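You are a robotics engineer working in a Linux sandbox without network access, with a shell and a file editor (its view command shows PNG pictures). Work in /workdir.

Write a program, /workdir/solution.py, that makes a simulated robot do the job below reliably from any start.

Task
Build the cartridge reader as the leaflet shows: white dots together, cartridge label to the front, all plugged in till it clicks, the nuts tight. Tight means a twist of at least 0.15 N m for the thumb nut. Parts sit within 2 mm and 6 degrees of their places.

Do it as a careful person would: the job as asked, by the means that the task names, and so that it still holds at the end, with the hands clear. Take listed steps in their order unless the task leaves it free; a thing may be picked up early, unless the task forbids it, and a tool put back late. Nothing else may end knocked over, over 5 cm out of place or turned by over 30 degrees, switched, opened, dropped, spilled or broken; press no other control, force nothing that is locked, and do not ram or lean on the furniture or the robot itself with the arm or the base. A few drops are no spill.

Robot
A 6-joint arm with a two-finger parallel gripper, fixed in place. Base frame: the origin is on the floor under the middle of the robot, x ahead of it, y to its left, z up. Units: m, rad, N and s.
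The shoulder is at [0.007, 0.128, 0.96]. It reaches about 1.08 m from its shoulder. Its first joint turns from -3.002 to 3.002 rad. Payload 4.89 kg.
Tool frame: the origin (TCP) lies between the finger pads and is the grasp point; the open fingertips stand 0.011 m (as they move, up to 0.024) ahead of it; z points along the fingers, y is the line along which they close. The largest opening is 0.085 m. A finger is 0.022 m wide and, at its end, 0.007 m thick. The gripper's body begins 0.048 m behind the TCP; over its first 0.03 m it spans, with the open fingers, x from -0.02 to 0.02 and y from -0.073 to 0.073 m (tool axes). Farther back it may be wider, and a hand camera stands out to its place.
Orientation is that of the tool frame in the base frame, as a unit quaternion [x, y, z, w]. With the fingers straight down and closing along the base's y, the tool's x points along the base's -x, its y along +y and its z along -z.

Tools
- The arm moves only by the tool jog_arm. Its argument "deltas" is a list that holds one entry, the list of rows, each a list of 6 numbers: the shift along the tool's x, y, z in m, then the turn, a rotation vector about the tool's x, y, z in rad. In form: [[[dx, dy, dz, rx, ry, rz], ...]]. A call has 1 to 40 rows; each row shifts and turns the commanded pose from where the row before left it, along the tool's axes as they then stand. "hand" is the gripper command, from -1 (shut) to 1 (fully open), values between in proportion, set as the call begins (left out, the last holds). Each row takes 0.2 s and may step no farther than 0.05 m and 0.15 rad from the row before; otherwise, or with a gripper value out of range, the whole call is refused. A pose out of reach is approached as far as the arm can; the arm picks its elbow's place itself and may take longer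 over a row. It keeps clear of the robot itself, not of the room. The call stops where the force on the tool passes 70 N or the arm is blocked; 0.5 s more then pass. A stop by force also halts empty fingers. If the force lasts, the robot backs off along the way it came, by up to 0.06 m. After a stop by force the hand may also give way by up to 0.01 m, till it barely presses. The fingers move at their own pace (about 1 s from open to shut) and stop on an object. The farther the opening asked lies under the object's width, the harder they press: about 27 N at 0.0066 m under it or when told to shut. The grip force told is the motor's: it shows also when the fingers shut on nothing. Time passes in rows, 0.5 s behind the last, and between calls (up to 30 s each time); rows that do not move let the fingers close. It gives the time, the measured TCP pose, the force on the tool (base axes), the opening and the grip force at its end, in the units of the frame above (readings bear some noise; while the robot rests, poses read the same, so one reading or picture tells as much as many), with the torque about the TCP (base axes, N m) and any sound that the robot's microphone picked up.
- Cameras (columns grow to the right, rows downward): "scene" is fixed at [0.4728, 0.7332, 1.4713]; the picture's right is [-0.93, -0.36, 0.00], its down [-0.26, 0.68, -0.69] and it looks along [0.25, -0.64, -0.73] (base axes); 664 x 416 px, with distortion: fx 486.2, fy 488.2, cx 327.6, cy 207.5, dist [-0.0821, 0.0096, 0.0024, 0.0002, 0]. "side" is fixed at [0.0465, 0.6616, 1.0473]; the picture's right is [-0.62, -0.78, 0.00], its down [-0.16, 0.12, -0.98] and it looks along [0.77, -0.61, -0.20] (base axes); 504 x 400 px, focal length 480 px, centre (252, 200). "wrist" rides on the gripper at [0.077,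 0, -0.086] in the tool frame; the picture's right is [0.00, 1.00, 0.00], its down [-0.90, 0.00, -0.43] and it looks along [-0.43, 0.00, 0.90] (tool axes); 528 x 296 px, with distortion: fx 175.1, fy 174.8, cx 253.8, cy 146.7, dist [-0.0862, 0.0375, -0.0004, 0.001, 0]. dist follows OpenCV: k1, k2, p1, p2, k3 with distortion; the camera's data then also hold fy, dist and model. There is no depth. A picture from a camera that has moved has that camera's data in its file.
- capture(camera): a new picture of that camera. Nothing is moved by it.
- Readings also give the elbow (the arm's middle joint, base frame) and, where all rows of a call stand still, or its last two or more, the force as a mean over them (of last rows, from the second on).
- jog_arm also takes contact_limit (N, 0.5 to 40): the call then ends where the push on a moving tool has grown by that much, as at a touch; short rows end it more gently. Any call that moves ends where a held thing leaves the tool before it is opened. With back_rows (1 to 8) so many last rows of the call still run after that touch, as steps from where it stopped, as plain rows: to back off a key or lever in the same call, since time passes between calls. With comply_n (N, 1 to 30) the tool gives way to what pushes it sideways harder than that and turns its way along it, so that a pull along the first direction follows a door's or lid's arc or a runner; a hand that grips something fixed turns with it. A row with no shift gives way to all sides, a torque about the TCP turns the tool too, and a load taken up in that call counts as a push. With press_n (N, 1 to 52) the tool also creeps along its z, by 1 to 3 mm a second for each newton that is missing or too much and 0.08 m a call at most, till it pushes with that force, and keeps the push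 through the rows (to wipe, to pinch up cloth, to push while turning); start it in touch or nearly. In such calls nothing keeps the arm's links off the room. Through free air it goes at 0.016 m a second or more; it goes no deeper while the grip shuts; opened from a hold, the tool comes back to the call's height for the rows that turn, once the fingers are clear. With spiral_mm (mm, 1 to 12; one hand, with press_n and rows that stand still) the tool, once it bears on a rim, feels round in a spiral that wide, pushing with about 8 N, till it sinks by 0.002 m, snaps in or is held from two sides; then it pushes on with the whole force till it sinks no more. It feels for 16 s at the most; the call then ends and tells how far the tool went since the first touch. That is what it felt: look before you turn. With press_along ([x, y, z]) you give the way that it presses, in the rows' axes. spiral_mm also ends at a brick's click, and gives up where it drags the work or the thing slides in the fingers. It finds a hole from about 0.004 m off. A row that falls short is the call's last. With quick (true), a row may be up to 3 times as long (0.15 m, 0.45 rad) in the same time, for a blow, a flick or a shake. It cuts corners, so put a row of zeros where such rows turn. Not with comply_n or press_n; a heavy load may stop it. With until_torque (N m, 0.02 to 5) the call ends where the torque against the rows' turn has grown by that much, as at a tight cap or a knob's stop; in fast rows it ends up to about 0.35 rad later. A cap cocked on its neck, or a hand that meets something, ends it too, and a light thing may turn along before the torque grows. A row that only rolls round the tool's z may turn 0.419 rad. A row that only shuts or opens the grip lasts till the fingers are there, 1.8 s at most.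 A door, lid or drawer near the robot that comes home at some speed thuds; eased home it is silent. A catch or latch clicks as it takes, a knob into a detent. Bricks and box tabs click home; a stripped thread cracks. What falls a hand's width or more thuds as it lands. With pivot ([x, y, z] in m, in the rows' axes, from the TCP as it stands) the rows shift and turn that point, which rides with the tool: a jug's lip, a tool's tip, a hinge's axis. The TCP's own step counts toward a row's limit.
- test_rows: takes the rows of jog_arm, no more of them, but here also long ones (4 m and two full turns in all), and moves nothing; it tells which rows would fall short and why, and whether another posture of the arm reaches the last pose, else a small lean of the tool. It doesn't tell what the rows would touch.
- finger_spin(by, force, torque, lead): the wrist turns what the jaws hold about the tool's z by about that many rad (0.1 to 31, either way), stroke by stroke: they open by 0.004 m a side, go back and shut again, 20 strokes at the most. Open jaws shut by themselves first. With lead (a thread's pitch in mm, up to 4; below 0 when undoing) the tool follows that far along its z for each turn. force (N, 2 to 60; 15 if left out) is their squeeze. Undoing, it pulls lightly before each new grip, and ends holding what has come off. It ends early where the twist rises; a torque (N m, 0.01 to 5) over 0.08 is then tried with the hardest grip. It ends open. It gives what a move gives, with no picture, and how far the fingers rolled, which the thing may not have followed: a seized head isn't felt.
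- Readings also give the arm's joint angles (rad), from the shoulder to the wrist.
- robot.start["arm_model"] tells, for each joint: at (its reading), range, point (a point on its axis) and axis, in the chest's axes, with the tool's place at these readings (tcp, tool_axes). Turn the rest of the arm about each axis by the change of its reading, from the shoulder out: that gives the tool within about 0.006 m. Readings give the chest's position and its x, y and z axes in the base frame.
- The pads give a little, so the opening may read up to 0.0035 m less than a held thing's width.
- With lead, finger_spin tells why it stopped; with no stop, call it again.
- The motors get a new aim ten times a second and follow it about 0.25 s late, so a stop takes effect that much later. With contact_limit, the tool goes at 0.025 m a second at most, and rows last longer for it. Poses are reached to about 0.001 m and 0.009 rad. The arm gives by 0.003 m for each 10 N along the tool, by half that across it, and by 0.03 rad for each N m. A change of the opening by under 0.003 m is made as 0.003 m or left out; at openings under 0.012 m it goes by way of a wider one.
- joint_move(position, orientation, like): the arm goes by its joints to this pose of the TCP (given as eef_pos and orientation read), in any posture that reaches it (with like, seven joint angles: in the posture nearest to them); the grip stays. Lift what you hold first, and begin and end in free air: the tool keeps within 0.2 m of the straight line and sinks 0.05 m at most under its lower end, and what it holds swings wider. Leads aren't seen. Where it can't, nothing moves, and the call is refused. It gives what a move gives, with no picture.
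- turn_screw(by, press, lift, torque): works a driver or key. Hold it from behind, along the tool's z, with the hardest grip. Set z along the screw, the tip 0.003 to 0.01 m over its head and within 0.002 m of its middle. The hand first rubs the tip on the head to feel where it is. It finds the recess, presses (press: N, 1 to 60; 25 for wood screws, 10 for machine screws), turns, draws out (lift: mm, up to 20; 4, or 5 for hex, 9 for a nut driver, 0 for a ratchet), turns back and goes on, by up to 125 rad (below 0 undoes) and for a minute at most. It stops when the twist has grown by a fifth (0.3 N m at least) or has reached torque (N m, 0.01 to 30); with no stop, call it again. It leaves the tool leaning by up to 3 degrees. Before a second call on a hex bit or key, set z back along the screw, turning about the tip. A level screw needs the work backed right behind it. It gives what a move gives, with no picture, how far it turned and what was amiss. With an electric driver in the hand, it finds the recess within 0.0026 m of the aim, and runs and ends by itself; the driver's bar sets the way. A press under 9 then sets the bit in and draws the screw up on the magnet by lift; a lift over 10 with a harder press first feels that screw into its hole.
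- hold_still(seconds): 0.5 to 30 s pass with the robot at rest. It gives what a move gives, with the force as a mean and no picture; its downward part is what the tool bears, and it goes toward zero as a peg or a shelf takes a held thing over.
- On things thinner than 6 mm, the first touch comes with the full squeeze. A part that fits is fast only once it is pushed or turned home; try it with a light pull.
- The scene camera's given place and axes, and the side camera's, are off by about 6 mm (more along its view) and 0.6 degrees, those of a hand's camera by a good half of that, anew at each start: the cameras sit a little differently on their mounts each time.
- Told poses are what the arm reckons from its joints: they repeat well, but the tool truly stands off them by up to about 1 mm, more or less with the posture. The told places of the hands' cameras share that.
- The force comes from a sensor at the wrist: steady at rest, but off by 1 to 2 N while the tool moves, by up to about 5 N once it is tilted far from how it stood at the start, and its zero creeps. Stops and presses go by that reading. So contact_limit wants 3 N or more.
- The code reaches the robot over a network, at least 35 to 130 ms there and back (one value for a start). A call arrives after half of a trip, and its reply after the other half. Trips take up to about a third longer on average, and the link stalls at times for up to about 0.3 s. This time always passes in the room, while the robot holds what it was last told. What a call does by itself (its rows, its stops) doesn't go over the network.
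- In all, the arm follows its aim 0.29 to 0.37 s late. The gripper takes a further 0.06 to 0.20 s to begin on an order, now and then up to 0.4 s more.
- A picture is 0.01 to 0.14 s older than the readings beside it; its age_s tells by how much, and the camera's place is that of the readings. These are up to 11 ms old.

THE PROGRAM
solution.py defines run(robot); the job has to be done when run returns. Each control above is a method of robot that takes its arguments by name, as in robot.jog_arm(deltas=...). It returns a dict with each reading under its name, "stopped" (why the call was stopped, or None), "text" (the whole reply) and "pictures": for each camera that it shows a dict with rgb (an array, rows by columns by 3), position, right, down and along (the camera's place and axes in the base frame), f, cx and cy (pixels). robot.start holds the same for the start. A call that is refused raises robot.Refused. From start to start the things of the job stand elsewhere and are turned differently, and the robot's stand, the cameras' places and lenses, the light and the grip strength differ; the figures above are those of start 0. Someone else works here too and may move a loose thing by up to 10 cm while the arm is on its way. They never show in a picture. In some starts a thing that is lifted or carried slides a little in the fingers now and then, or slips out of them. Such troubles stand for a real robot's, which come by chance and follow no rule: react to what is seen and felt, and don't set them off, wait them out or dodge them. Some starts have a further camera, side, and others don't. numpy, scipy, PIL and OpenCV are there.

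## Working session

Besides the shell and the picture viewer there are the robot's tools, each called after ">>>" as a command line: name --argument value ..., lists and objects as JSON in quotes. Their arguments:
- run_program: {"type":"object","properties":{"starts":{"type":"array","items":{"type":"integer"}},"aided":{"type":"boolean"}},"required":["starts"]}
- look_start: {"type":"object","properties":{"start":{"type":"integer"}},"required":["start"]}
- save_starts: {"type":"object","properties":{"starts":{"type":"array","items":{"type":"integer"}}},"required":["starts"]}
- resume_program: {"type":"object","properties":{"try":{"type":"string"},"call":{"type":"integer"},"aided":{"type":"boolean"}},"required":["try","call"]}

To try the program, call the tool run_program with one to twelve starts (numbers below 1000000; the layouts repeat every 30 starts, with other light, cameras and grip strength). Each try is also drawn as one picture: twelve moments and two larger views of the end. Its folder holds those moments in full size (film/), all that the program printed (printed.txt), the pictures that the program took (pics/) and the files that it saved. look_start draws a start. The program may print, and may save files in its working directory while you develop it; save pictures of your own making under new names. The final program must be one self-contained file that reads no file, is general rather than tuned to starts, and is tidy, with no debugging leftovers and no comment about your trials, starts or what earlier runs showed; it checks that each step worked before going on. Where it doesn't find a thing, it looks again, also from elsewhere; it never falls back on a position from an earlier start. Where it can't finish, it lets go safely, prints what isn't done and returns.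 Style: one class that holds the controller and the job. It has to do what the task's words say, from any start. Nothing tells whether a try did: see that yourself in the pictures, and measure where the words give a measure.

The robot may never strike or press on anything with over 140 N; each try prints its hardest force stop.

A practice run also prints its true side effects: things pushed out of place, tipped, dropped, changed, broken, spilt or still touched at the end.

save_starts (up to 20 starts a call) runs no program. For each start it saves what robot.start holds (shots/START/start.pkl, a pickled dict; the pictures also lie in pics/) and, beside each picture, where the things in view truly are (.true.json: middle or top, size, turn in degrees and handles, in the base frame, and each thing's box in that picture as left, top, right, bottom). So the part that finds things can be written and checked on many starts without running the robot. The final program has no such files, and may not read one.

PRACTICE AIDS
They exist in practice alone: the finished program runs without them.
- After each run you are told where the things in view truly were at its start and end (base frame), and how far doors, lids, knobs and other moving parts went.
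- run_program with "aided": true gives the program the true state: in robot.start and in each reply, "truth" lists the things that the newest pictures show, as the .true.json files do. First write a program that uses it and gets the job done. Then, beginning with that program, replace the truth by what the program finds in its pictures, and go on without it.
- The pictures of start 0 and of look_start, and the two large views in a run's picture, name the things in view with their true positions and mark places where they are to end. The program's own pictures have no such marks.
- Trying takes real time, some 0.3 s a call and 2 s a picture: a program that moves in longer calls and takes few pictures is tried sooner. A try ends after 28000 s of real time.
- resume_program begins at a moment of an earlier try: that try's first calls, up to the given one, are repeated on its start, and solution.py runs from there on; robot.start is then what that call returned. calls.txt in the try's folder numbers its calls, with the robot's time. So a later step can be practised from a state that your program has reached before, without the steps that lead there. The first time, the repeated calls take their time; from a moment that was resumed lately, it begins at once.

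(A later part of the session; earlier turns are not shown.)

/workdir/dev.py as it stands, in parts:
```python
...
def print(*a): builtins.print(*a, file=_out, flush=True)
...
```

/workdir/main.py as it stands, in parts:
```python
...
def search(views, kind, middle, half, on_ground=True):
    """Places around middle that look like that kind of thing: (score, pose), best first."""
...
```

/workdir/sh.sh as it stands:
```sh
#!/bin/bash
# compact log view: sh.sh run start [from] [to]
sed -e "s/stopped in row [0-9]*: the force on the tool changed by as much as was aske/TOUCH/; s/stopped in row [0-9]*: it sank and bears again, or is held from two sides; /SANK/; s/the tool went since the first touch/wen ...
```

View /workdir/v/a.png

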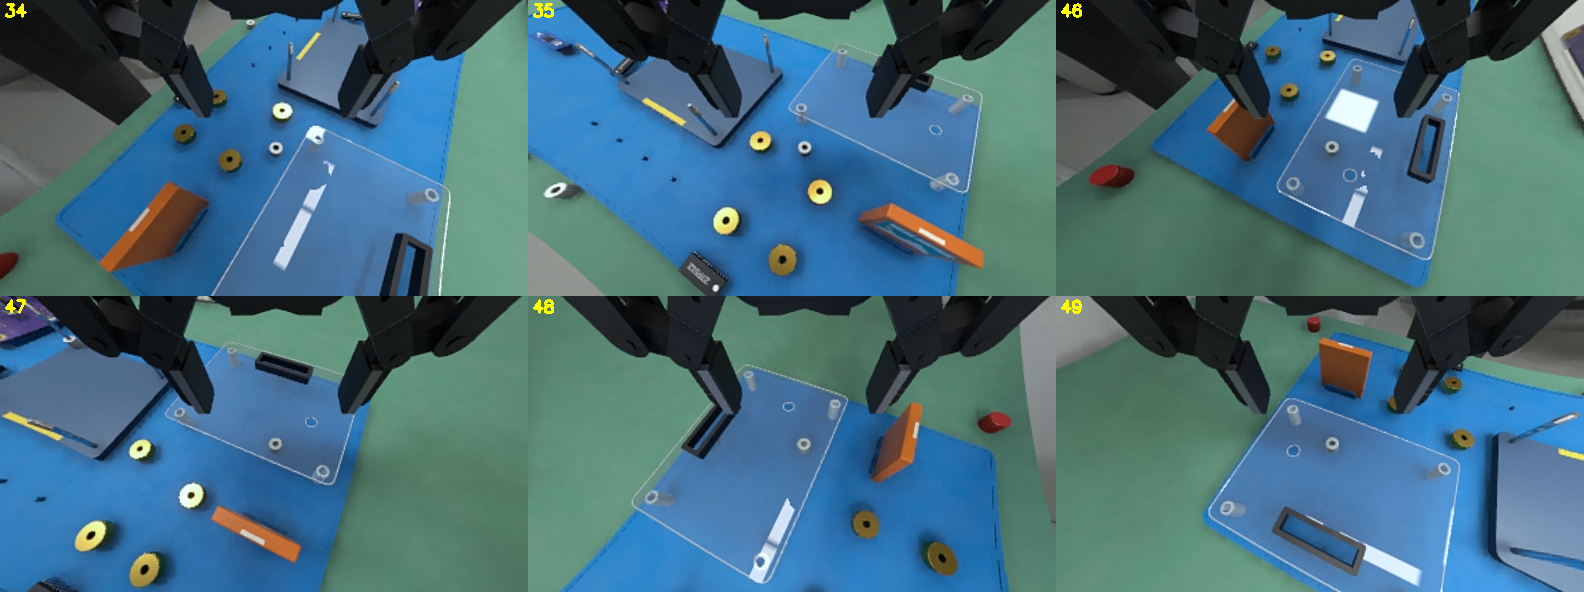

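```bash
cd /workdir; grep -n "INJECTED" runs/035_start{61,63,68,69,70,71}/out.txt | cut -c1-100; n=$(grep -n "INJECTED display" runs/035_start61/out.txt | head -1 | cut -d: -f1); ./sh.sh 035 61 $n $((n+32))
```

```text
runs/035_start61/out.txt:87:415 p93 INJECTED chip 0.93
runs/035_start61/out.txt:124:566 p127 INJECTED display 0.82
runs/035_start61/out.txt:949:7385 p826 INJECTED controller 0.32
runs/035_start61/out.txt:956:7431 p839 INJECTED controller 0.89
runs/035_start63/out.txt:88:399 p88 INJECTED chip 0.58
runs/035_start63/out.txt:135:652 p127 INJECTED display 0.87
runs/035_start63/out.txt:979:7560 p820 INJECTED controller 0.2
runs/035_start68/out.txt:71:368 p83 INJECTED chip 0.53
runs/035_start68/out.txt:113:608 p121 INJECTED display 0.36
runs/035_start68/out.txt:120:657 p134 INJECTED display 0.3
runs/035_start68/out.txt:763:7121 p756 INJECTED controller 0.82
runs/035_start69/out.txt:91:446 p96 INJECTED chip 0.41
runs/035_start69/out.txt:145:713 p145 INJECTED display 0.65
runs/035_start69/out.txt:177:848 p169 INJECTED controller 0.74
runs/035_start69/out.txt:189:916 p183 INJECTED controller 0.56
runs/035_start70/out.txt:70:342 p78 INJECTED chip 0.23
runs/035_start70/out.txt:108:529 p116 INJECTED display 0.6
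runs/035_start70/out.txt:914:7907 p814 INJECTED controller 0.64
runs/035_start70/out.txt:943:8158 p841 INJECTED controller 0.26
runs/035_start71/out.txt:75:402 p88 INJECTED chip 0.89
runs/035_start71/out.txt:197:1047 p249 INJECTED display 0.26
runs/035_start71/out.txt:871:7641 p896 INJECTED controller 0.83
566 p127 INJECTED display 0.82
Another try at the display: injected drop.
579 p130 track base board [0.08 0.07 0.03] 0.1
 NOT ACCEPTED inf [(array([-13., -8., 36.]), 74.0, 180)]
586 p134 stray display [720.5 26.9 773.1] yaw 163.6 tilt 0.0 | err [-0.5 -0.1 -6.9] yaw -0 true tilt 180
593 p134 gripped display [720.5 26.9 773.1] yaw 163.6 tilt 0.0 | err [-0.5 -0.1 -6.9] yaw -0 true tilt 180 26.7 26.8 [ 0. 0. -2. 0. -0. 180.]
593 p135 first display [inf inf] False
600 p135 set down display [720. -89.4 749.6] yaw 163.7 tilt 0.0 | err [ 0. -116.4 -30.4] yaw -0 true tilt 180
614 p139 lump display [722. -89.4 746.6] yaw 164.1 tilt 0.0 | err [-0. -0.4 -3.4] yaw 0 true tilt 180 31 47 0.86 0.1
614 p139 found display [722. -89.4 749.9] yaw -15.9 tilt 180.0 | err [-0. -0.4 -0.1] yaw -180 true tilt 180
626 p139 gripped display [722. -89.4 749.9] yaw -15.9 tilt 180.0 | err [-0. -0.4 -0.1] yaw -180 true tilt 180 42.0 42.0 [ 0. 8. 38. -127. 127. 0.]
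 639 #485 {lim: 4} [602.8 212.6 766.9] [1.2, 0.1, 1.3] [0.0, 0.18, -0.01] w42.0 ['TOUCH']
639 p140 set down display [610.4 209.9 749.9] yaw 157.8 tilt 180.0 | err [ -62.6 -25.1 -117.1] yaw -33 true tilt 179
652 p140 gripped display [610.4 209.9 749.9] yaw 157.8 tilt 180.0 | err [ -62.6 -25.1 -117.1] yaw -33 true tilt 179 42.0 42.0 [ 0. -12. 41. -109. 109. 32.]
662 p140 set down display [610.1 210.1 757.1] yaw 157.8 tilt 87.0 | err [ -62.9 -24.9 -109.9] yaw -33 true tilt 179
676 p140 gripped display [610.1 210.1 757.2] yaw 157.8 tilt 90.0 | err [ -62.9 -24.9 -109.8] yaw -33 true tilt 179 28.0 42.0 [ 0. -18. 16. -62. 62. 74.]
 685 #513 {lim: 4} [596.3 216. 765.5] [4.8, 1.7, 0.7] [-0.11, 0.37, -0.33] w28.0 ['TOUCH']
685 p140 set down display [610.3 210. 753.4] yaw 157.8 tilt 20.0 | err [ -62.7 -25. -113.6] yaw -33 true tilt 179
700 p144 lump display [634.4 201.3 746.6] yaw 156.4 tilt 0.0 | err [-0.6 -0.7 -3.4] yaw -180 true tilt 180 31 47 0.88 -0.1
706 p148 lump display [634.6 201.8 746.6] yaw 156.8 tilt 0.0 | err [-0.4 -0.2 -3.4] yaw -179 true tilt 180 31 47 0.86 -0.1
706 p148 found display [634.6 201.8 749.9] yaw 156.8 tilt 180.0 | err [-0.4 -0.2 -0.1] yaw -179 true tilt 180
719 p148 gripped display [634.6 201.8 749.9] yaw 156.8 tilt 180.0 | err [-0.4 -0.2 -0.1] yaw -179 true tilt 180 42.0 42.0 [ 0. 0. 38. -127. -127. 0.]
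 729 #546 {lim: 4} [610.4 209.5 767.3] [0.6, 0.2, 0.2] [-0.01, 0.08, 0.0] w42.0 ['TOUCH']
729 p149 set down display [610.4 209.9 749.9] yaw 157.8 tilt 180.0 | err [ -69.6 -26.1 -117.1] yaw 147 true tilt 178
746 p149 gripped display [610.4 209.9 749.9] yaw 157.8 tilt 180.0 | err [ -69.6 -26.1 -117.1] yaw 147 true tilt 178 42.0 42.0 [ 0. -12. 41. -109. 109. 32.]
756 p149 set down display [610.1 210.1 757.1] yaw 157.8 tilt 87.0 | err [ -69.9 -25.9 -109.9] yaw 147 true tilt 178
769 p149 gripped display [610.1 210.1 757.2] yaw 157.8 tilt 90.0 | err [ -69.9 -25.9 -109.8] yaw 147 true tilt 178 28.0 42.0 [ 0. -18. 16. -62. 62. 74.]
 778 #574 {lim: 4} [596. 215.7 765.4] [3.8, 2.1, 0.9] [-0.15, 0.29, -0.33] w28.0 ['TOUCH']
778 p149 set down display [610.3 210. 753.1] yaw 157.8 tilt 20.0 | err [ -69.7 -26. -113.9] yaw 147 true tilt 178
792 p153 lump display [635.1 199.8 746.6] yaw 159.4 tilt 0.0 | err [ 0.1 -0.2 -3.4] yaw -180 true tilt 180 31 47 0.88 -0.1
799 p157 lump display [635.4 199.7 746.6] yaw 159.4 tilt 0.0 | err [ 0.4 -0.3 -3.4] yaw -180 true tilt 180 31 47 0.87 0.1
799 p157 found display [635.4 199.7 749.9] yaw -20.6 tilt 180.0 | err [ 0.4 -0.3 -0.1] yaw 0 true tilt 180
811 p157 gripped display [635.4 199.7 749.9] yaw -20.6 tilt 180.0 | err [ 0.4 -0.3 -0.1] yaw 0 true tilt 180 42.0 42.0 [ 0. 0. 38. -127. 127. 0.]
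```

```bash
cd /workdir; n=$(grep -n "INJECTED chip" runs/035_start69/out.txt | head -1 | cut -d: -f1); ./sh.sh 035 69 $n '$' | grep -v "track base" | cut -c1-190
```

```text
446 p96 INJECTED chip 0.41
Another try at the chip: injected drop.
 NOT ACCEPTED inf [(array([-21., 99., 6.]), -176.0, 0), (array([-170., 40., 4.]), 99.0, 15)]
468 p103 stray chip [814.2 183. 746.1] yaw 90.0 tilt 0.0 | err [ 0.2 -2. -1.9] yaw 176 true tilt 0
477 p103 gripped chip [814.2 183. 746.1] yaw 90.0 tilt 0.0 | err [ 0.2 -2. -1.9] yaw 176 true tilt 0 36.3 36.2 [ 0. -4. -0. 0. 0. 90.]
477 p104 first chip [inf inf] False
484 p104 set down chip [814.2 225.4 746.1] yaw 90.1 tilt 0.0 | err [ 0.2 41.4 -1.9] yaw -180 true tilt 2
498 p108 found chip [814.3 226.7 746.2] yaw -90.0 tilt 0.0 | err [ 0.3 -0.3 -1.8] yaw 0 true tilt 0
509 p108 gripped chip [814.3 226.7 746.2] yaw -90.0 tilt 0.0 | err [ 0.3 -0.3 -1.8] yaw 0 true tilt 0 16.1 16.0 [ 0. -0. 0. -0. 0. 0.]
509 p109 first chip [-0. 0.9] True
518 p110 slide chip [-0.1 0.9 -0. -0. 0. 0. ]
520 p110 touch chip [ 0.2 -0.3 -1.1 -0.1 -0.1 0.1]
 522 #371 {P: 13} [843.7 128. 792.9] [-1.2, -0.9, 13.5] [0.0, 0.0, -0.02] w16.1 []
522 p110 pressed chip [ 0.2 -0.7 -0.8 0.2 0. 0.1]
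 525 #372 {P: 24} [844. 128.4 792.8] [-4.5, -0.9, 24.7] [-0.03, 0.09, -0.07] w16.1 []
 527 #373 {P: 30} [844.1 128.3 792.4] [-6.0, 0.0, 30.2] [-0.1, 0.16, -0.03] w16.1 ['heard: snap']
 528 #374 {} [844. 128.4 793.2] [0.2, -0.7, 6.0] [0.01, -0.09, 0.0] w16.1 ['heard: pop']
541 p114 sits chip [843.5 128. 770. ] yaw 0.1 tilt 0.0 | err [ 0.5 0. -2. ] yaw 0 true tilt 0 [-0.2 0.2 1.8 -0. ]
 NOT ACCEPTED 1.8 [(array([ 7., 42., 30.]), -90.0, 0), (array([-171., 40., 4.]), 99.0, 15)]
548 p114 gripped chip [843.5 128. 770. ] yaw 0.1 tilt 0.0 | err [ 0.5 0. -2. ] yaw 0 true tilt 0 16.1 16.0 [ -0. 0. 0. 0. -0. 180.]
548 p115 first chip [-0. 0.2] True
 550 #391 {P: 24} [844.4 127.9 793. ] [-7.6, -0.5, 24.8] [0.03, 0.23, -0.01] w16.1 ['heard: snap']
564 p119 sits chip [844.1 127.9 768.8] yaw 0.0 tilt 0.0 | err [ 0.1 -0.1 -1.2] yaw 0 true tilt 0 [-0. 0.1 0.6 -0. ]
564 p119 done chip [844.1 127.8 768.1] yaw 0.0 tilt 0.0 | err [ 0.1 -0.2 -1.9] yaw 0 true tilt 0
== step 7 after call 404 time 564 cpu 36
572 p123 found chip [665. 124.8 744.5] yaw -172.0 tilt 14.7 | err [ 0. -0.2 -1.5] yaw -1 true tilt 15
583 p123 gripped chip [665. 124.8 744.5] yaw -172.0 tilt 14.7 | err [ 0. -0.2 -1.5] yaw -1 true tilt 15 16.1 16.0 [-0. 0. 0. 0. 0. 0.]
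583 p124 first chip [-0. 0.2] True
 591 #424 {lim: 4} [708.8 186.9 771.6] [0.3, -0.1, 0.6] [0.0, 0.04, 0.0] w16.1 ['TOUCH']
591 p124 set down chip [708.6 187.1 746.1] yaw -172.1 tilt 0.0 | err [44.6 62.1 0.1] yaw -0 true tilt 13
605 p128 found chip [708.6 186.9 746.7] yaw -172.0 tilt 0.0 | err [ 0.6 -0.1 -1.3] yaw -0 true tilt 0
618 p128 gripped chip [708.6 186.9 746.7] yaw -172.0 tilt 0.0 | err [ 0.6 -0.1 -1.3] yaw -0 true tilt 0 16.1 16.0 [ 0. -0. 0. 0. -0. 0.]
618 p129 first chip [-0.1 -0.1] True
628 p130 slide chip [-0.1 -0. 0. 0. 0. -0. ]
 631 #450 {lim: 4} [808.5 128.3 794.5] [0.0, -0.1, 0.9] [0.05, 0.0, -0.01] w16.1 ['TOUCH']
631 p130 touch chip [-0.2 -0.4 -1.9 -0. 0.2 0.1]
 633 #451 {P: 13} [808.6 128.4 794.2] [-3.1, 0.0, 12.5] [-0.01, 0.1, 0.01] w16.1 []
633 p130 pressed chip [-0.3 -0.5 -1.6 -0. 0.2 0.1]
 636 #452 {P: 24} [808.3 128.7 793.1] [-7.2, -0.1, 23.7] [0.01, 0.08, 0.0] w16.1 ['heard: snap']
649 p134 sits chip [808.1 127.8 769.1] yaw -0.0 tilt 0.0 | err [ 0.1 -0.2 -0.9] yaw -0 true tilt 0 [-0.1 0. 0.9 -0. ]
649 p134 done chip [808.1 127.8 768.1] yaw -0.0 tilt 0.0 | err [ 0.1 -0.2 -1.9] yaw -0 true tilt 0
== step 8 after call 465 time 649 cpu 39
658 p138 found display [667.1 404. 746.5] yaw 122.1 tilt 10.0 | err [ 0.1 -0. -1.5] yaw 0 true tilt 10
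670 p138 gripped display [667.1 404. 746.5] yaw 122.1 tilt 10.0 | err [ 0.1 -0. -1.5] yaw 0 true tilt 10 27.1 26.8 [ -0. -0. 0. 0. 0. 180.]
670 p139 first display [ 0.1 -0.5] True
 678 #485 {lim: 4} [724.2 372.7 774.1] [-0.5, 0.5, 0.8] [-0.05, -0.1, -0.01] w26.9 ['TOUCH']
678 p139 set down display [723.6 372.9 748.1] yaw 122.3 tilt 0.0 | err [ 56.6 -31.1 0.1] yaw 0 true tilt 10
694 p143 found display [724.4 372.5 748.1] yaw 122.4 tilt 0.0 | err [ 0.4 -0.5 -1.9] yaw 0 true tilt 0
706 p143 gripped display [724.4 372.5 748.1] yaw 122.4 tilt 0.0 | err [ 0.4 -0.5 -1.9] yaw 0 true tilt 0 26.9 26.8 [ 0. -0. 0. 0. 0. 180.]
706 p144 first display [-0.1 -0.4] True
713 p145 INJECTED display 0.65
Another try at the display: injected drop.
 NOT ACCEPTED inf [(array([-77., 99., 8.]), 66.0, 0)]
732 p152 stray display [756.8 187.6 748.1] yaw 156.8 tilt 0.0 | err [-2.2 2.6 -1.9] yaw 1 true tilt 0
742 p152 gripped display [756.8 187.6 748.1] yaw 156.8 tilt 0.0 | err [-2.2 2.6 -1.9] yaw 1 true tilt 0 27.1 26.8 [ 13. 0. 0. 0. 0. 180.]
742 p153 first display [0.3 1.1] False
750 p153 set down display [776. 238.9 748.1] yaw 156.7 tilt 0.0 | err [20. 52.9 -2.9] yaw 1 true tilt 1
764 p157 found display [775.2 237.4 748.4] yaw 156.4 tilt 0.0 | err [ 0.2 -0.6 -1.6] yaw 0 true tilt 0
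777 p157 gripped display [775.2 237.4 748.4] yaw 156.4 tilt 0.0 | err [ 0.2 -0.6 -1.6] yaw 0 true tilt 0 26.9 26.8 [ -0. 0. 0. 0. -0. 180.]
777 p158 first display [-0.1 -0.4] True
786 p159 slide display [-0. -0.4 -0. -0. 0. -0. ]
 789 #564 {lim: 4} [806.1 76.1 800.5] [-0.1, 0.3, 1.1] [-0.03, -0.07, 0.0] w26.9 ['TOUCH']
789 p159 touch display [-0. -0.1 -6.3 -0. -0.2 0.1]
 791 #565 {P: 13} [806.2 76. 799.5] [-4.8, 0.9, 14.3] [-0.12, 0.0, -0.02] w26.9 []
791 p159 pressed display [-0.1 0. -5.3 -0.1 -0.2 0.1]
 796 #569 {lim: 4} [806.5 75.7 801.5] [-1.3, 0.1, -0.1] [0.0, -0.13, -0.01] w26.9 ['TOUCH']
796 p159 touch display [-0.4 0.3 -7.3 0.3 0.3 0.1]
 798 #570 {P: 13} [806.2 75.8 799.8] [-4.2, -0.1, 11.9] [-0.01, -0.08, 0.03] w26.9 []
798 p159 pressed display [-0.3 0. -5.6 0.1 0.2 0.1]
 802 #574 {lim: 4} [805.5 76.4 800.8] [-0.4, -1.1, 0.5] [0.13, -0.09, -0.01] w26.9 ['TOUCH']
802 p159 touch display [ 0.3 -0.7 -6.6 0.1 0.2 0.1]
 805 #575 {P: 13} [806.4 76.4 797.8] [-3.3, 0.5, 12.2] [-0.07, -0.05, 0.0] w26.9 []
805 p159 pressed display [ 0.3 0.2 -3.6 0. 0.2 0.1]
 807 #576 {P: 26} [806.2 76.4 794.2] [-5.8, -0.7, 26.0] [0.0, 0.06, -0.01] w26.9 ['heard: snap']
821 p163 sits display [806.5 75.9 772. ] yaw 0.0 tilt 0.0 | err [ 0.5 -0.1 -2. ] yaw 0 true tilt 0 [0.1 0. 0.3 0. ]
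821 p163 done display [806.5 75.9 771.6] yaw 0.0 tilt 0.0 | err [ 0.5 -0.1 -2.4] yaw 0 true tilt 0
== step 9 after call 589 time 821 cpu 44
829 p167 found controller [698.6 299.9 748.8] yaw 131.1 tilt 0.0 | err [-0.4 -0.1 -2.2] yaw 0 true tilt 0
841 p167 gripped controller [698.6 299.9 748.8] yaw 131.1 tilt 0.0 | err [-0.4 -0.1 -2.2] yaw 0 true tilt 0 18.4 18.4 [ -0. 0. 0. 0. 0. 180.]
841 p168 first controller [ 0. -0.1] True
848 p169 INJECTED controller 0.74
Another try at the controller: injected drop.
 NOT ACCEPTED inf [(array([-11., 30., 36.]), 78.0, 37)]
867 p176 stray controller [826. 113.4 769.9] yaw 168.7 tilt 0.0 | err [ 1. -2.6 -8.1] yaw 1 true tilt 37
874 p176 gripped controller [826. 113.4 769.9] yaw 168.7 tilt 0.0 | err [ 1. -2.6 -8.1] yaw 1 true tilt 37 19.1 18.4 [ 0. 0. -4. 0. 0. 180.]
874 p177 first controller [inf inf] False
 882 #637 {lim: 4} [825.8 207.5 776.2] [-0.6, -0.1, 0.4] [0.0, -0.11, 0.0] w19.1 ['TOUCH']
882 p177 set down controller [826.1 207.6 748.4] yaw 168.7 tilt 0.0 | err [ 0.1 91.6 -29.6] yaw -1 true tilt 37
897 p181 found controller [830.5 207.1 748.7] yaw 169.8 tilt 0.0 | err [ 0.5 0.1 -2.3] yaw -0 true tilt 0
910 p181 gripped controller [830.5 207.1 748.7] yaw 169.8 tilt 0.0 | err [ 0.5 0.1 -2.3] yaw -0 true tilt 0 18.4 18.4 [ 0. 0. 0. 0. 0. 180.]
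910 p182 first controller [-0. -0.4] True
916 p183 INJECTED controller 0.56
Another try at the controller: injected drop.
 NOT ACCEPTED inf [(array([-85., 42., 9.]), -92.0, 0)]
935 p190 stray controller [751.1 128.6 748.4] yaw 180.0 tilt 0.0 | err [ 0.1 0.6 -2.6] yaw -178 true tilt 0
944 p190 gripped controller [751.1 128.6 748.4] yaw 180.0 tilt 0.0 | err [ 0.1 0.6 -2.6] yaw -178 true tilt 0 45.5 45.0 [ 0. 0. 0. -0. -0. -90.]
944 p191 first controller [inf inf] False
 952 #690 {lim: 4} [739. 186.3 769.3] [-0.8, -0.1, 0.7] [0.01, -0.12, 0.0] w45.5 ['TOUCH']
952 p191 set down controller [738.5 186.5 748.4] yaw -179.9 tilt 0.0 | err [-13.5 58.5 -2.6] yaw -178 true tilt 0
969 p195 found controller [740.1 186.5 748.6] yaw -1.4 tilt 0.0 | err [ 0.1 0.5 -2.4] yaw -0 true tilt 0
978 p195 gripped controller [740.1 186.5 748.6] yaw -1.4 tilt 0.0 | err [ 0.1 0.5 -2.4] yaw -0 true tilt 0 18.4 18.4 [0. 0. 0. 0. 0. 0.]
978 p196 first controller [-0.1 0.6] True
985 p197 slide controller [-0.1 0.5 0. -0. -0. 0. ]
 988 #716 {lim: 4} [844.1 74.8 800.2] [-0.5, 0.0, 0.8] [0.0, -0.1, -0.01] w18.4 ['TOUCH']
988 p197 touch controller [ 0.4 -0. -6.1 0.1 0.1 -0.1]
 990 #717 {P: 13} [844.4 74.8 798.9] [-4.5, 1.2, 12.6] [-0.16, -0.08, -0.03] w18.4 []
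990 p197 pressed controller [ 0.4 -0.3 -4.8 0.1 0.2 -0.1]
 994 #721 {lim: 4} [843.2 75.3 800.4] [-0.7, -0.3, 0.6] [0.03, -0.12, 0.0] w18.4 ['TOUCH']
994 p197 touch controller [-0.1 0.9 -6.3 0.1 0.1 -0.1]
 996 #722 {P: 13} [843.5 75.4 796.8] [-3.6, 0.5, 12.3] [-0.07, -0.08, 0.0] w18.4 []
996 p197 pressed controller [-0.2 0.6 -2.7 0.2 0.1 -0.1]
 999 #723 {P: 26} [844.3 75.4 795.2] [-6.2, -0.5, 25.6] [0.13, -0.07, -0.07] w18.4 ['heard: snap']
1013 p201 sits controller [844.2 75.8 774.2] yaw 0.0 tilt 0.0 | err [ 0.2 -0.2 -1.8] yaw 0 true tilt 1 [-0.2 0. 2.2 -0. ]
1013 p201 done controller [844.4 75.8 771.9] yaw 0.0 tilt 0.0 | err [ 0.4 -0.2 -4.1] yaw 0 true tilt 1
FINISHED
```

```bash
cd /workdir; f(){ ./sh.sh 035 $1 $2 $3 | grep -vE "track base|first|slide|pressed|touch|^ [0-9]+ #" | cut -c1-170; }; echo 61; f 61 87 104; f 61 949 975; echo 63; f 63 88 118;  f 63 979 995; echo 70; f 70 914 965
```

```text
61
415 p93 INJECTED chip 0.93
Another try at the chip: injected drop.
 NOT ACCEPTED inf [(array([ 5., 49., 26.]), -91.0, 3), (array([-153., 149., 4.]), -162.0, 0)]
432 p100 stray chip [740.5 86.2 769.1] yaw 180.0 tilt 0.0 | err [ 0.5 2.2 -0.9] yaw -179 true tilt 3
441 p100 gripped chip [740.5 86.2 769.1] yaw 180.0 tilt 0.0 | err [ 0.5 2.2 -0.9] yaw -179 true tilt 3 16.0 16.0 [ 0. 0. -1. -0. 0. -0.]
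448 p101 set down chip [732.2 158.3 747.6] yaw -179.8 tilt 0.0 | err [ -7.8 74.3 -22.4] yaw -180 true tilt 2
462 p105 found chip [731.8 155.8 747.4] yaw 0.2 tilt 0.0 | err [-0.2 -0.2 -0.6] yaw 0 true tilt 0
470 p105 gripped chip [731.8 155.8 747.4] yaw 0.2 tilt 0.0 | err [-0.2 -0.2 -0.6] yaw 0 true tilt 0 16.0 16.0 [ 0. 0. 0. -0. 0. -0.]
7385 p826 INJECTED controller 0.32
Another try at the controller: injected drop.
 NOT ACCEPTED inf [(array([-63., 124., 7.]), 141.0, 0)]
7412 p837 found controller [672.5 158.4 749.8] yaw -129.6 tilt 0.0 | err [ 0.5 -0.6 -1.2] yaw -1 true tilt 0
7424 p837 gripped controller [672.5 158.4 749.8] yaw -129.6 tilt 0.0 | err [ 0.5 -0.6 -1.2] yaw -1 true tilt 0 18.3 18.4 [-0. 0. 0. 0. 0. -0.]
7431 p839 INJECTED controller 0.89
Another try at the controller: injected drop.
 NOT ACCEPTED inf [(array([ 9., 21., 31.]), 176.0, 104)]
7450 p846 stray controller [741.8 53.4 771.4] yaw 81.9 tilt 0.0 | err [-1.2 -2.6 -3.6] yaw 176 true tilt 104
7458 p846 gripped controller [741.8 53.4 771.4] yaw 81.9 tilt 0.0 | err [-1.2 -2.6 -3.6] yaw 176 true tilt 104 9.7 18.4 [ -0. 0. -4. 0. 0. 180.]
7466 p846 set down controller [833.7 53.4 749.9] yaw 81.9 tilt 0.0 | err [ 90.7 -2.6 -25.1] yaw 176 true tilt 104
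7482 p850 lump controller [835.6 50.6 746.6] yaw 81.9 tilt 0.0 | err [ 0.6 -2.4 -6.4] yaw 180 true tilt 83 12 39 0.19 -0.2
7482 p850 found controller [835.3 48.9 752.6] yaw 81.9 tilt 90.0 | err [ 0.3 -4.1 -0.4] yaw 180 true tilt 83
7493 p850 gripped controller [835.3 48.9 752.6] yaw 81.9 tilt 90.0 | err [ 0.3 -4.1 -0.4] yaw 180 true tilt 83 9.7 12.4 [ 0. -17. 25. 0. 127. 127.]
7503 p851 set down controller [612.1 255.4 752.6] yaw 162.3 tilt 90.0 | err [ -66.9 17.4 -115.4] yaw -118 true tilt 91
7518 p851 gripped controller [612.1 255.4 752.6] yaw 162.3 tilt 90.0 | err [ -66.9 17.4 -115.4] yaw -118 true tilt 91 45.6 45.0 [ 0. -18. 17. -62. 62. 74.]
7527 p851 set down controller [611. 255.7 754.2] yaw 162.3 tilt 20.0 | err [ -68. 17.7 -113.8] yaw -118 true tilt 91
7542 p855 lump controller [607.1 257. 746.6] yaw 161.6 tilt 0.0 | err [ 0.1 -1. -2.4] yaw -179 true tilt 175 18 45 0.76 0.3
7542 p855 found controller [607.1 257. 749.7] yaw -18.4 tilt 180.0 | err [ 0.1 -1. 0.7] yaw 1 true tilt 175
7552 p855 gripped controller [607.1 257. 749.7] yaw -18.4 tilt 180.0 | err [ 0.1 -1. 0.7] yaw 1 true tilt 175 42.8 45.0 [ 0. 0. 37. -127. 127. 0.]
7565 p856 set down controller [610.4 255.9 749.7] yaw 162.3 tilt 180.0 | err [ -69.6 18.9 -116.3] yaw 152 true tilt 173
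7578 p856 gripped controller [610.4 255.9 749.7] yaw 162.3 tilt 180.0 | err [ -69.6 18.9 -116.3] yaw 152 true tilt 173 42.0 45.0 [ -0. -12. 39. -109. 109. 32.]
63
399 p88 INJECTED chip 0.58
Another try at the chip: injected drop.
 NOT ACCEPTED inf [(array([-27., 113., 5.]), -163.0, 0), (array([-40., -38., 27.]), 2.0, 180)]
419 p95 stray chip [596.6 46.7 768.8] yaw 90.0 tilt 0.0 | err [ 0.6 -1.3 -1.2] yaw -2 true tilt 180
429 p95 gripped chip [596.6 46.7 768.8] yaw 90.0 tilt 0.0 | err [ 0.6 -1.3 -1.2] yaw -2 true tilt 180 16.1 16.0 [-18. 0. 0. 0. 0. 180.]
437 p96 set down chip [538.2 -15.4 747.3] yaw 90.3 tilt 0.0 | err [-57.8 -62.4 -22.7] yaw 1 true tilt 179
453 p100 lump chip [537.2 -15.4 746.3] yaw 90.0 tilt 0.0 | err [ 0.2 0.6 -1.7] yaw 1 true tilt 180 14 36 0.74 -0.7
453 p100 found chip [537.2 -15.4 747.5] yaw 90.0 tilt 180.0 | err [ 0.2 0.6 -0.5] yaw 1 true tilt 180
462 p100 gripped chip [537.2 -15.4 747.5] yaw 90.0 tilt 180.0 | err [ 0.2 0.6 -0.5] yaw 1 true tilt 180 36.4 36.2 [ 0. 0. 43. -127. -127. 0.]
475 p101 set down chip [510.6 285.5 747.5] yaw 167.9 tilt 180.0 | err [-97.4 86.5 -0.5] yaw -119 true tilt 0
493 p101 gripped chip [510.6 285.5 747.5] yaw 167.9 tilt 180.0 | err [-97.4 86.5 -0.5] yaw -119 true tilt 0 36.4 36.2 [ 0. -12. 45. -109. 109. 32.]
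503 p101 set down chip [511.9 285.2 752.9] yaw 167.9 tilt 87.0 | err [-96.1 86.2 4.9] yaw -119 true tilt 0
517 p101 gripped chip [511.9 285.2 751.3] yaw 167.9 tilt 90.0 | err [-96.1 86.2 3.3] yaw -119 true tilt 0 36.4 36.2 [ 0. -19. 19. -62. 62. 74.]
526 p101 set down chip [511.1 285.4 753.8] yaw 167.9 tilt 20.0 | err [ -67.9 -0.6 -110.2] yaw -30 true tilt 179
542 p105 found chip [509.2 285.8 747.7] yaw 169.1 tilt 0.0 | err [ 0.2 -0.2 -0.3] yaw 0 true tilt 0
554 p105 gripped chip [509.2 285.8 747.7] yaw 169.1 tilt 0.0 | err [ 0.2 -0.2 -0.3] yaw 0 true tilt 0 16.1 16.0 [ 0. 0. 0. 0. -0. 180.]
583 p111 sits chip [643.5 128.9 770.1] yaw 0.3 tilt 0.0 | err [-0.5 -0.1 0.1] yaw -1 true tilt 0 [-0. 0.2 0.8 -0. ]
583 p111 done chip [643.5 128.6 769.3] yaw 0.3 tilt 0.0 | err [-0.5 -0.4 -0.7] yaw -1 true tilt 0
7560 p820 INJECTED controller 0.2
Another try at the controller: injected drop.
 NOT ACCEPTED inf [(array([-38., 170., 8.]), -89.0, 0)]
7586 p831 found controller [597.3 256.9 750.1] yaw 1.5 tilt 0.0 | err [ 0.3 0.9 -0.9] yaw 0 true tilt 0
7598 p831 gripped controller [597.3 256.9 750.1] yaw 1.5 tilt 0.0 | err [ 0.3 0.9 -0.9] yaw 0 true tilt 0 18.5 18.4 [0. 0. 0. 0. 0. 0.]
7625 p837 sits controller [643.9 76.4 773.3] yaw 0.3 tilt 0.0 | err [-0.1 0.4 -0.7] yaw 0 true tilt 0 [-0. 0.1 0.2 -0. ]
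7625 p837 done controller [643.9 76.3 773.1] yaw 0.3 tilt 0.0 | err [-0.1 0.3 -0.9] yaw 0 true tilt 0
FINISHED
70
7907 p814 INJECTED controller 0.64
Another try at the controller: injected drop.
 NOT ACCEPTED inf [(array([ 9., 131., 10.]), 68.0, 83)]
7929 p821 lump controller [694.6 266.8 746.4] yaw 158.2 tilt 0.0 | err [ 1.6 -0.2 -6.6] yaw 0 true tilt 83 12 37 0.18 0.9
7936 p825 lump controller [694.2 266.3 746.4] yaw 161.6 tilt 0.0 | err [ 1.2 -0.7 -6.6] yaw 4 true tilt 83 13 39 0.19 1.1
7936 p825 found controller [692.6 266.8 752.4] yaw -18.4 tilt 90.0 | err [-0.4 -0.2 -0.6] yaw -176 true tilt 83
7947 p825 gripped controller [692.6 266.8 752.4] yaw -18.4 tilt 90.0 | err [-0.4 -0.2 -0.6] yaw -176 true tilt 83 9.2 12.4 [ -0. -17. 25. -90. 0. 0.]
7956 p825 set down controller [657.7 286.2 752.4] yaw -76.1 tilt 90.0 | err [-35.3 19.2 -0.6] yaw 126 true tilt 83
7974 p829 lump controller [658.2 284.1 746.4] yaw 101.3 tilt 0.0 | err [-0.8 -0.9 -6.6] yaw -3 true tilt 83 11 40 0.18 -0.3
7974 p829 found controller [658.5 282.4 752.4] yaw 101.3 tilt 90.0 | err [-0.5 -2.6 -0.6] yaw -3 true tilt 83
7988 p829 gripped controller [658.5 282.4 752.4] yaw 101.3 tilt 90.0 | err [-0.5 -2.6 -0.6] yaw -3 true tilt 83 45.2 45.0 [ 0. -14. 22. -69. 69. 69.]
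8003 p830 set down controller [560.9 275.7 752.4] yaw 165.5 tilt 90.0 | err [ -69.1 -60.3 -116.6] yaw 141 true tilt 84
8017 p830 gripped controller [560.9 275.7 752.4] yaw 165.5 tilt 90.0 | err [ -69.1 -60.3 -116.6] yaw 141 true tilt 84 45.2 45.0 [ 0. -18. 17. -62. 62. 74.]
8027 p830 set down controller [559.8 276. 754. ] yaw 165.5 tilt 20.0 | err [ -70.2 -60. -115. ] yaw 141 true tilt 84
8044 p834 lump controller [556.9 277.4 746.4] yaw 167.5 tilt 0.0 | err [-0.1 0.4 -2.6] yaw -1 true tilt 175 16 45 0.69 -0.1
8044 p834 found controller [556.9 277.4 749.5] yaw 167.5 tilt 180.0 | err [-0.1 0.4 0.5] yaw -1 true tilt 175
8055 p834 gripped controller [556.9 277.4 749.5] yaw 167.5 tilt 180.0 | err [-0.1 0.4 0.5] yaw -1 true tilt 175 45.2 45.0 [ 0. 0. 37. -127. -127. 0.]
8066 p835 set down controller [559.2 276.1 749.5] yaw 165.5 tilt 180.0 | err [ -69.8 -59.9 -116.5] yaw -36 true tilt 174
8085 p835 gripped controller [559.2 276.1 749.5] yaw 165.5 tilt 180.0 | err [ -69.8 -59.9 -116.5] yaw -36 true tilt 174 41.9 45.0 [ 0. -12. 39. -109. 109. 32.]
8096 p835 set down controller [560.9 275.7 753.2] yaw 165.5 tilt 87.0 | err [ -68.1 -60.3 -112.8] yaw -36 true tilt 174
8111 p835 gripped controller [560.9 275.7 752.4] yaw 165.5 tilt 90.0 | err [ -68.1 -60.3 -113.6] yaw -36 true tilt 174 45.5 45.0 [ 0. -18. 17. -62. 62. 74.]
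8121 p835 set down controller [559.8 276. 754.2] yaw 165.5 tilt 20.0 | err [ -69.2 -60. -111.8] yaw -36 true tilt 174
8137 p839 found controller [557.3 274.6 750.2] yaw 168.0 tilt 0.0 | err [ 0.3 -0.4 -0.8] yaw -0 true tilt 0
8150 p839 gripped controller [557.3 274.6 750.2] yaw 168.0 tilt 0.0 | err [ 0.3 -0.4 -0.8] yaw -0 true tilt 0 18.4 18.4 [ 0. 0. 0. 0. 0. 180.]
8158 p841 INJECTED controller 0.26
Another try at the controller: injected drop.
 NOT ACCEPTED inf [(array([-100., 90., 6.]), 69.0, 175)]
8179 p848 lump controller [584.4 225.8 746.4] yaw 160.3 tilt 0.0 | err [-0.6 0.8 -2.6] yaw 1 true tilt 175 18 46 0.7 0.7
8186 p852 lump controller [585.3 225.5 746.4] yaw 161.6 tilt 0.0 | err [ 0.3 0.5 -2.6] yaw 3 true tilt 175 17 45 0.71 0.0
8186 p852 found controller [585.3 225.5 749.5] yaw -18.4 tilt 180.0 | err [0.3 0.5 0.5] yaw -177 true tilt 175
8200 p852 gripped controller [585.3 225.5 749.5] yaw -18.4 tilt 180.0 | err [0.3 0.5 0.5] yaw -177 true tilt 175 18.4 18.4 [ 0. -0. 42. -180. 0. 0.]
8213 p853 set down controller [559.2 276.1 749.5] yaw 165.5 tilt 180.0 | err [ -68.8 -58.9 -114.5] yaw 54 true tilt 174
8235 p853 gripped controller [559.2 276.1 749.5] yaw 165.5 tilt 180.0 | err [ -68.8 -58.9 -114.5] yaw 54 true tilt 174 41.9 45.0 [ 0. -12. 39. -109. 109. 32.]
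8245 p853 set down controller [560.9 275.7 753.2] yaw 165.5 tilt 87.0 | err [ -67.1 -59.3 -110.8] yaw 54 true tilt 174
8260 p853 gripped controller [560.9 275.7 752.4] yaw 165.5 tilt 90.0 | err [ -67.1 -59.3 -111.6] yaw 54 true tilt 174 45.5 45.0 [ 0. -18. 17. -62. 62. 74.]
8270 p853 set down controller [559.8 276. 753.9] yaw 165.5 tilt 20.0 | err [ -68.2 -59. -110.1] yaw 54 true tilt 174
8287 p857 found controller [558.6 279.1 749.8] yaw -15.7 tilt 0.0 | err [-0.4 0.1 -1.2] yaw 0 true tilt 0
8300 p857 gripped controller [558.6 279.1 749.8] yaw -15.7 tilt 0.0 | err [-0.4 0.1 -1.2] yaw 0 true tilt 0 18.4 18.4 [0. 0. 0. 0. 0. 0.]
```

```bash
cd /workdir; f(){ ./sh.sh 035 $1 $2 $3 | grep -vE "track base|first|slide|pressed|touch" | cut -c1-170; }; for s in 60 62 64 65 71; do echo $s; n=$(grep -n "INJECTED chip" runs/035_start$s/out.txt | head -1 | cut -d: -f1); f $s $n $((n+14)) | grep -v -E "File|~~|\^\^"; done; echo 66; n=$(grep -n "INJECTED controller" runs/035_start66/out.txt | head -1 | cut -d: -f1); f 66 $n $((n+6)); echo 68; f 68 763 769
```

```text
60
334 p78 INJECTED chip 0.55
Another try at the chip: injected drop.
 NOT ACCEPTED inf [(array([-63., 126., 9.]), 144.0, 91), (array([-155., 146., 5.]), 67.0, 0)]
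362 p89 found chip [629.9 281.4 747.3] yaw 156.7 tilt 0.0 | err [-0.1 -0.6 -0.7] yaw -0 true tilt 0
375 p89 gripped chip [629.9 281.4 747.3] yaw 156.7 tilt 0.0 | err [-0.1 -0.6 -0.7] yaw -0 true tilt 0 16.0 16.0 [ 0. -0. 0. 0. 0. 180.]
 387 #274 {lim: 4} [793. 176.3 795.3] [0.4, -0.4, 1.9] [0.1, 0.03, 0.02] w16.0 ['TOUCH']
 389 #275 {P: 13} [793.5 176.3 794.9] [-1.7, -0.7, 12.8] [0.06, 0.09, 0.04] w16.0 []
 392 #276 {P: 24} [793.4 176.9 793.7] [-3.5, -0.9, 24.3] [0.02, 0.26, 0.07] w16.0 ['heard: snap']
406 p95 sits chip [793.3 177.7 769. ] yaw -0.1 tilt 0.0 | err [ 0.3 -0.3 -1. ] yaw -0 true tilt 0 [ 0.1 0.3 0.4 -0. ]
62
387 p83 INJECTED chip 0.82
Another try at the chip: injected drop.
 NOT ACCEPTED inf [(array([-12., 107., 18.]), -6.0, 90), (array([-156., 151., 4.]), -162.0, 0)]
414 p94 found chip [530.6 185.7 747.6] yaw -71.5 tilt 0.0 | err [ 0.6 -0.3 -0.4] yaw 1 true tilt 0
425 p94 gripped chip [530.6 185.7 747.6] yaw -71.5 tilt 0.0 | err [ 0.6 -0.3 -0.4] yaw 1 true tilt 0 16.0 16.0 [ 0. 0. 0. -0. 0. 0.]
 436 #311 {lim: 4} [694.1 78.6 795.4] [-0.1, 0.0, 0.7] [-0.01, 0.04, 0.0] w16.0 ['TOUCH']
 438 #312 {P: 13} [694.2 78.6 794.9] [-2.7, 0.3, 11.4] [-0.01, 0.16, -0.05] w16.0 []
 440 #313 {P: 24} [694. 78.8 793.7] [-6.1, 0.6, 22.7] [-0.03, 0.23, -0.04] w16.0 ['heard: snap']
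453 p100 sits chip [694.2 78.1 769.6] yaw 0.2 tilt 0.0 | err [ 0.2 0.1 -0.4] yaw 0 true tilt 0 [ 0.1 0.4 0. -0. ]
64
353 p83 INJECTED chip 0.51
Another try at the chip: injected drop.
 NOT ACCEPTED inf [(array([-13., 91., 18.]), -88.0, 68), (array([-85., 145., 5.]), -11.0, 0)]
378 p94 found chip [698.8 231.1 747.6] yaw 78.6 tilt 0.0 | err [-0.2 0.1 -0.4] yaw -0 true tilt 0
390 p94 gripped chip [698.8 231.1 747.6] yaw 78.6 tilt 0.0 | err [-0.2 0.1 -0.4] yaw -0 true tilt 0 15.9 16.0 [ 0. 0. 0. 0. 0. 180.]
 400 #296 {lim: 4} [792.5 127.3 795.3] [-0.5, 0.6, 1.2] [-0.08, -0.07, 0.0] w15.9 ['TOUCH']
 402 #297 {P: 13} [793.5 127.6 794.4] [-1.5, -0.2, 12.2] [-0.07, -0.17, 0.01] w15.9 []
 404 #298 {P: 24} [793.5 127.6 793.5] [-4.7, 2.3, 22.6] [-0.04, -0.02, 0.0] w15.9 ['heard: snap']
418 p100 sits chip [793.1 127.7 769.8] yaw 0.0 tilt 0.0 | err [ 0.1 0.7 -0.2] yaw 0 true tilt 0 [-0. 0.2 0.3 -0. ]
65
430 p88 INJECTED chip 0.75
Another try at the chip: injected drop.
 NOT ACCEPTED inf [(array([-39., 190., 5.]), 24.0, 0), (array([-72., 49., 9.]), -112.0, 91)]
451 p95 stray chip [709.3 135. 746.9] yaw 159.4 tilt 0.0 | err [-1.7 0. -5.1] yaw -179 true tilt 91
463 p95 gripped chip [709.3 135. 746.9] yaw 159.4 tilt 0.0 | err [-1.7 0. -5.1] yaw -179 true tilt 91 0.0 36.2 [ -0. -13. -16. -11. -11. -90.]
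Another try at the chip: the grip missed it.
 NOT ACCEPTED inf [(array([-39., 190., 5.]), 24.0, 0), (array([-72., 49., 9.]), -112.0, 91)]
487 p103 stray chip [709.4 136.1 746.9] yaw 153.4 tilt 0.0 | err [-1.6 1.1 -5.1] yaw 175 true tilt 91
496 p103 gripped chip [709.4 136.1 746.9] yaw 153.4 tilt 0.0 | err [-1.6 1.1 -5.1] yaw 175 true tilt 91 0.0 16.0 [ -0. 0. -18. 0. 0. 180.]
Another try at the chip: the grip missed it.
 NOT ACCEPTED inf [(array([-39., 191., 5.]), 24.0, 0), (array([-72., 50., 9.]), -112.0, 91)]
518 p111 stray chip [710.1 135.7 746.9] yaw 156.0 tilt 0.0 | err [-0.9 0.7 -5.1] yaw 178 true tilt 91
71
402 p88 INJECTED chip 0.89
Another try at the chip: injected drop.
 NOT ACCEPTED inf [(array([-48., 149., 4.]), -90.0, 0), (array([-5., 48., 30.]), -35.0, 0)]
422 p95 stray chip [672.9 186.3 769.5] yaw 18.4 tilt 0.0 | err [-6.1 1.3 -4.5] yaw -37 true tilt 0
 428 #303 {lim: 6} [673.7 186.2 800.7] [-0.3, 0.5, 2.1] [-0.04, -0.1, 0.01] w26.0 ['stopped in row 10: the force on the tool changed by as much as was ask']
429 p96 survey
Another try at the chip: the fingers met something.
 NOT ACCEPTED inf [(array([-48., 149., 4.]), -90.0, 0), (array([-5., 48., 30.]), -35.0, 0)]
466 p109 stray chip [673.5 188.6 769.5] yaw 15.9 tilt 0.0 | err [-5.5 3.6 -4.5] yaw -39 true tilt 0
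 477 #337 {lim: 6} [672.6 191.7 801.1] [-0.6, 0.1, 1.8] [-0.03, -0.04, -0.01] w26.0 ['stopped in row 10: the force on the tool changed by as much as was ask']
478 p110 survey
Another try at the chip: the fingers met something.
66
983 p189 INJECTED controller 0.71
Another try at the controller: injected drop.
 NOT ACCEPTED inf [(array([-43., 95., 18.]), -77.0, 139)]
1002 p197 survey
Traceback (most recent call last):
 File "solution.py", line 1495, in build
68
7121 p756 INJECTED controller 0.82
Another try at the controller: injected drop.
 NOT ACCEPTED inf [(array([-10., 23., 36.]), -149.0, 73)]
7142 p763 stray controller [723.7 206.9 771.4] yaw 135.0 tilt 0.0 | err [-1.3 -3.1 -8.6] yaw -166 true tilt 73
7150 p763 gripped controller [723.7 206.9 771.4] yaw 135.0 tilt 0.0 | err [-1.3 -3.1 -8.6] yaw -166 true tilt 73 11.3 18.4 [ 0. 0. -4. 0. 0. 180.]
7159 p763 set down controller [722.4 309.9 749.9] yaw 135.1 tilt 0.0 | err [ -2.6 99.9 -30.1] yaw -166 true tilt 73
```

```bash
cd /workdir; for k in chip display controller knob cartridge; do echo $k; grep -hE " sits $k" runs/0{24,28,33,35}_start*/out.txt | python3 -c "
import sys,re
rows=[]
for l in sys.stdin:
    b=re.findall(r'\[([^\]]*)\]',l)
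    m=[float(x) for x in b[0].split()];e=[float(x) for x in b[1].split()];o=[float(x) for x in b[2].split()]
    rows.append((round(m[2]-e[2]),o[2],re.search(r'true tilt (\d+)',l)[1]))
from collections import defaultdict
d=defaultdict(list)
for z,o,t in rows: d[z].append(o if t=='0' else f'{o}(t{t})')
for z in sorted(d): print('  ',z,len(d[z]),*sorted(d[z],key=lambda s:float(str(s).split('(')[0])))
"; done; grep -c "pop" runs/0{24,28,33,35}_start*/out.txt | grep -v ":0"
```

```text
chip
   770 77 -0.3 -0.2 -0.1 -0.1 0.0 0.0 0.0 0.1 0.1 0.1 0.1 0.1 0.1 0.1 0.1 0.1 0.2 0.2 0.2 0.2 0.2 0.2 0.2 0.3 0.3 0.3 0.3 0.3 0.3 0.3 0.3 0.3 0.3 0.3 0.3 0.3 0.3 0.4 0.4 0.4 0.4 0.4 0.4 0.4 0.4 0.5 0.5 0.5 0.5 0.5 0.5 0.5 0.5 0.5 0.5 0.6 0.6 0.6 0.6 0.6 0.6 0.6 0.7 0.7 0.7 0.7 0.7 0.7 0.8 0.9 0.9 0.9 0.9 0.9 0.9 1.0 1.1
   772 1 1.8
display
   774 29 -0.3 -0.1 -0.0 -0.0 0.0 -0.0 0.1 0.1 0.2 0.2 0.2 0.2 0.3 0.3 0.3 0.3 0.3 0.4 0.4 0.4 0.4 0.5 0.6 0.6 0.6 0.6 0.6 0.7(t1) 0.8
controller
   774 17 -0.2(t1) -0.1 -0.1(t1) 0.0 -0.0 0.1 0.1(t1) 0.1 0.2 0.2(t1) 0.2(t1) 0.2 0.2 0.3(t1) 0.3(t1) 0.4 0.7
   775 9 0.2(t1) 0.4(t1) 0.4(t1) 0.5(t1) 0.5(t1) 0.8(t1) 0.8 1.1 1.3(t1)
   776 1 2.2(t1)
   778 3 0.6(t11) 0.6(t11) 0.7(t11)
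knob
   800 22 -0.2 -0.2 -0.1 -0.1 0.0 0.0 0.1 0.1 0.1 0.1 0.1 0.1 0.1 0.2 0.2 0.3 0.4 0.4 0.5 0.5 0.5 0.7
cartridge
   798 20 0.1 0.2 0.2 0.3(t1) 0.3 0.4 0.4 0.5 0.5 0.6 0.6(t1) 0.6 0.6 0.6 0.6 0.7 0.8(t1) 0.8 0.8(t1) 1.1(t1)
runs/035_start69/out.txt:1
```

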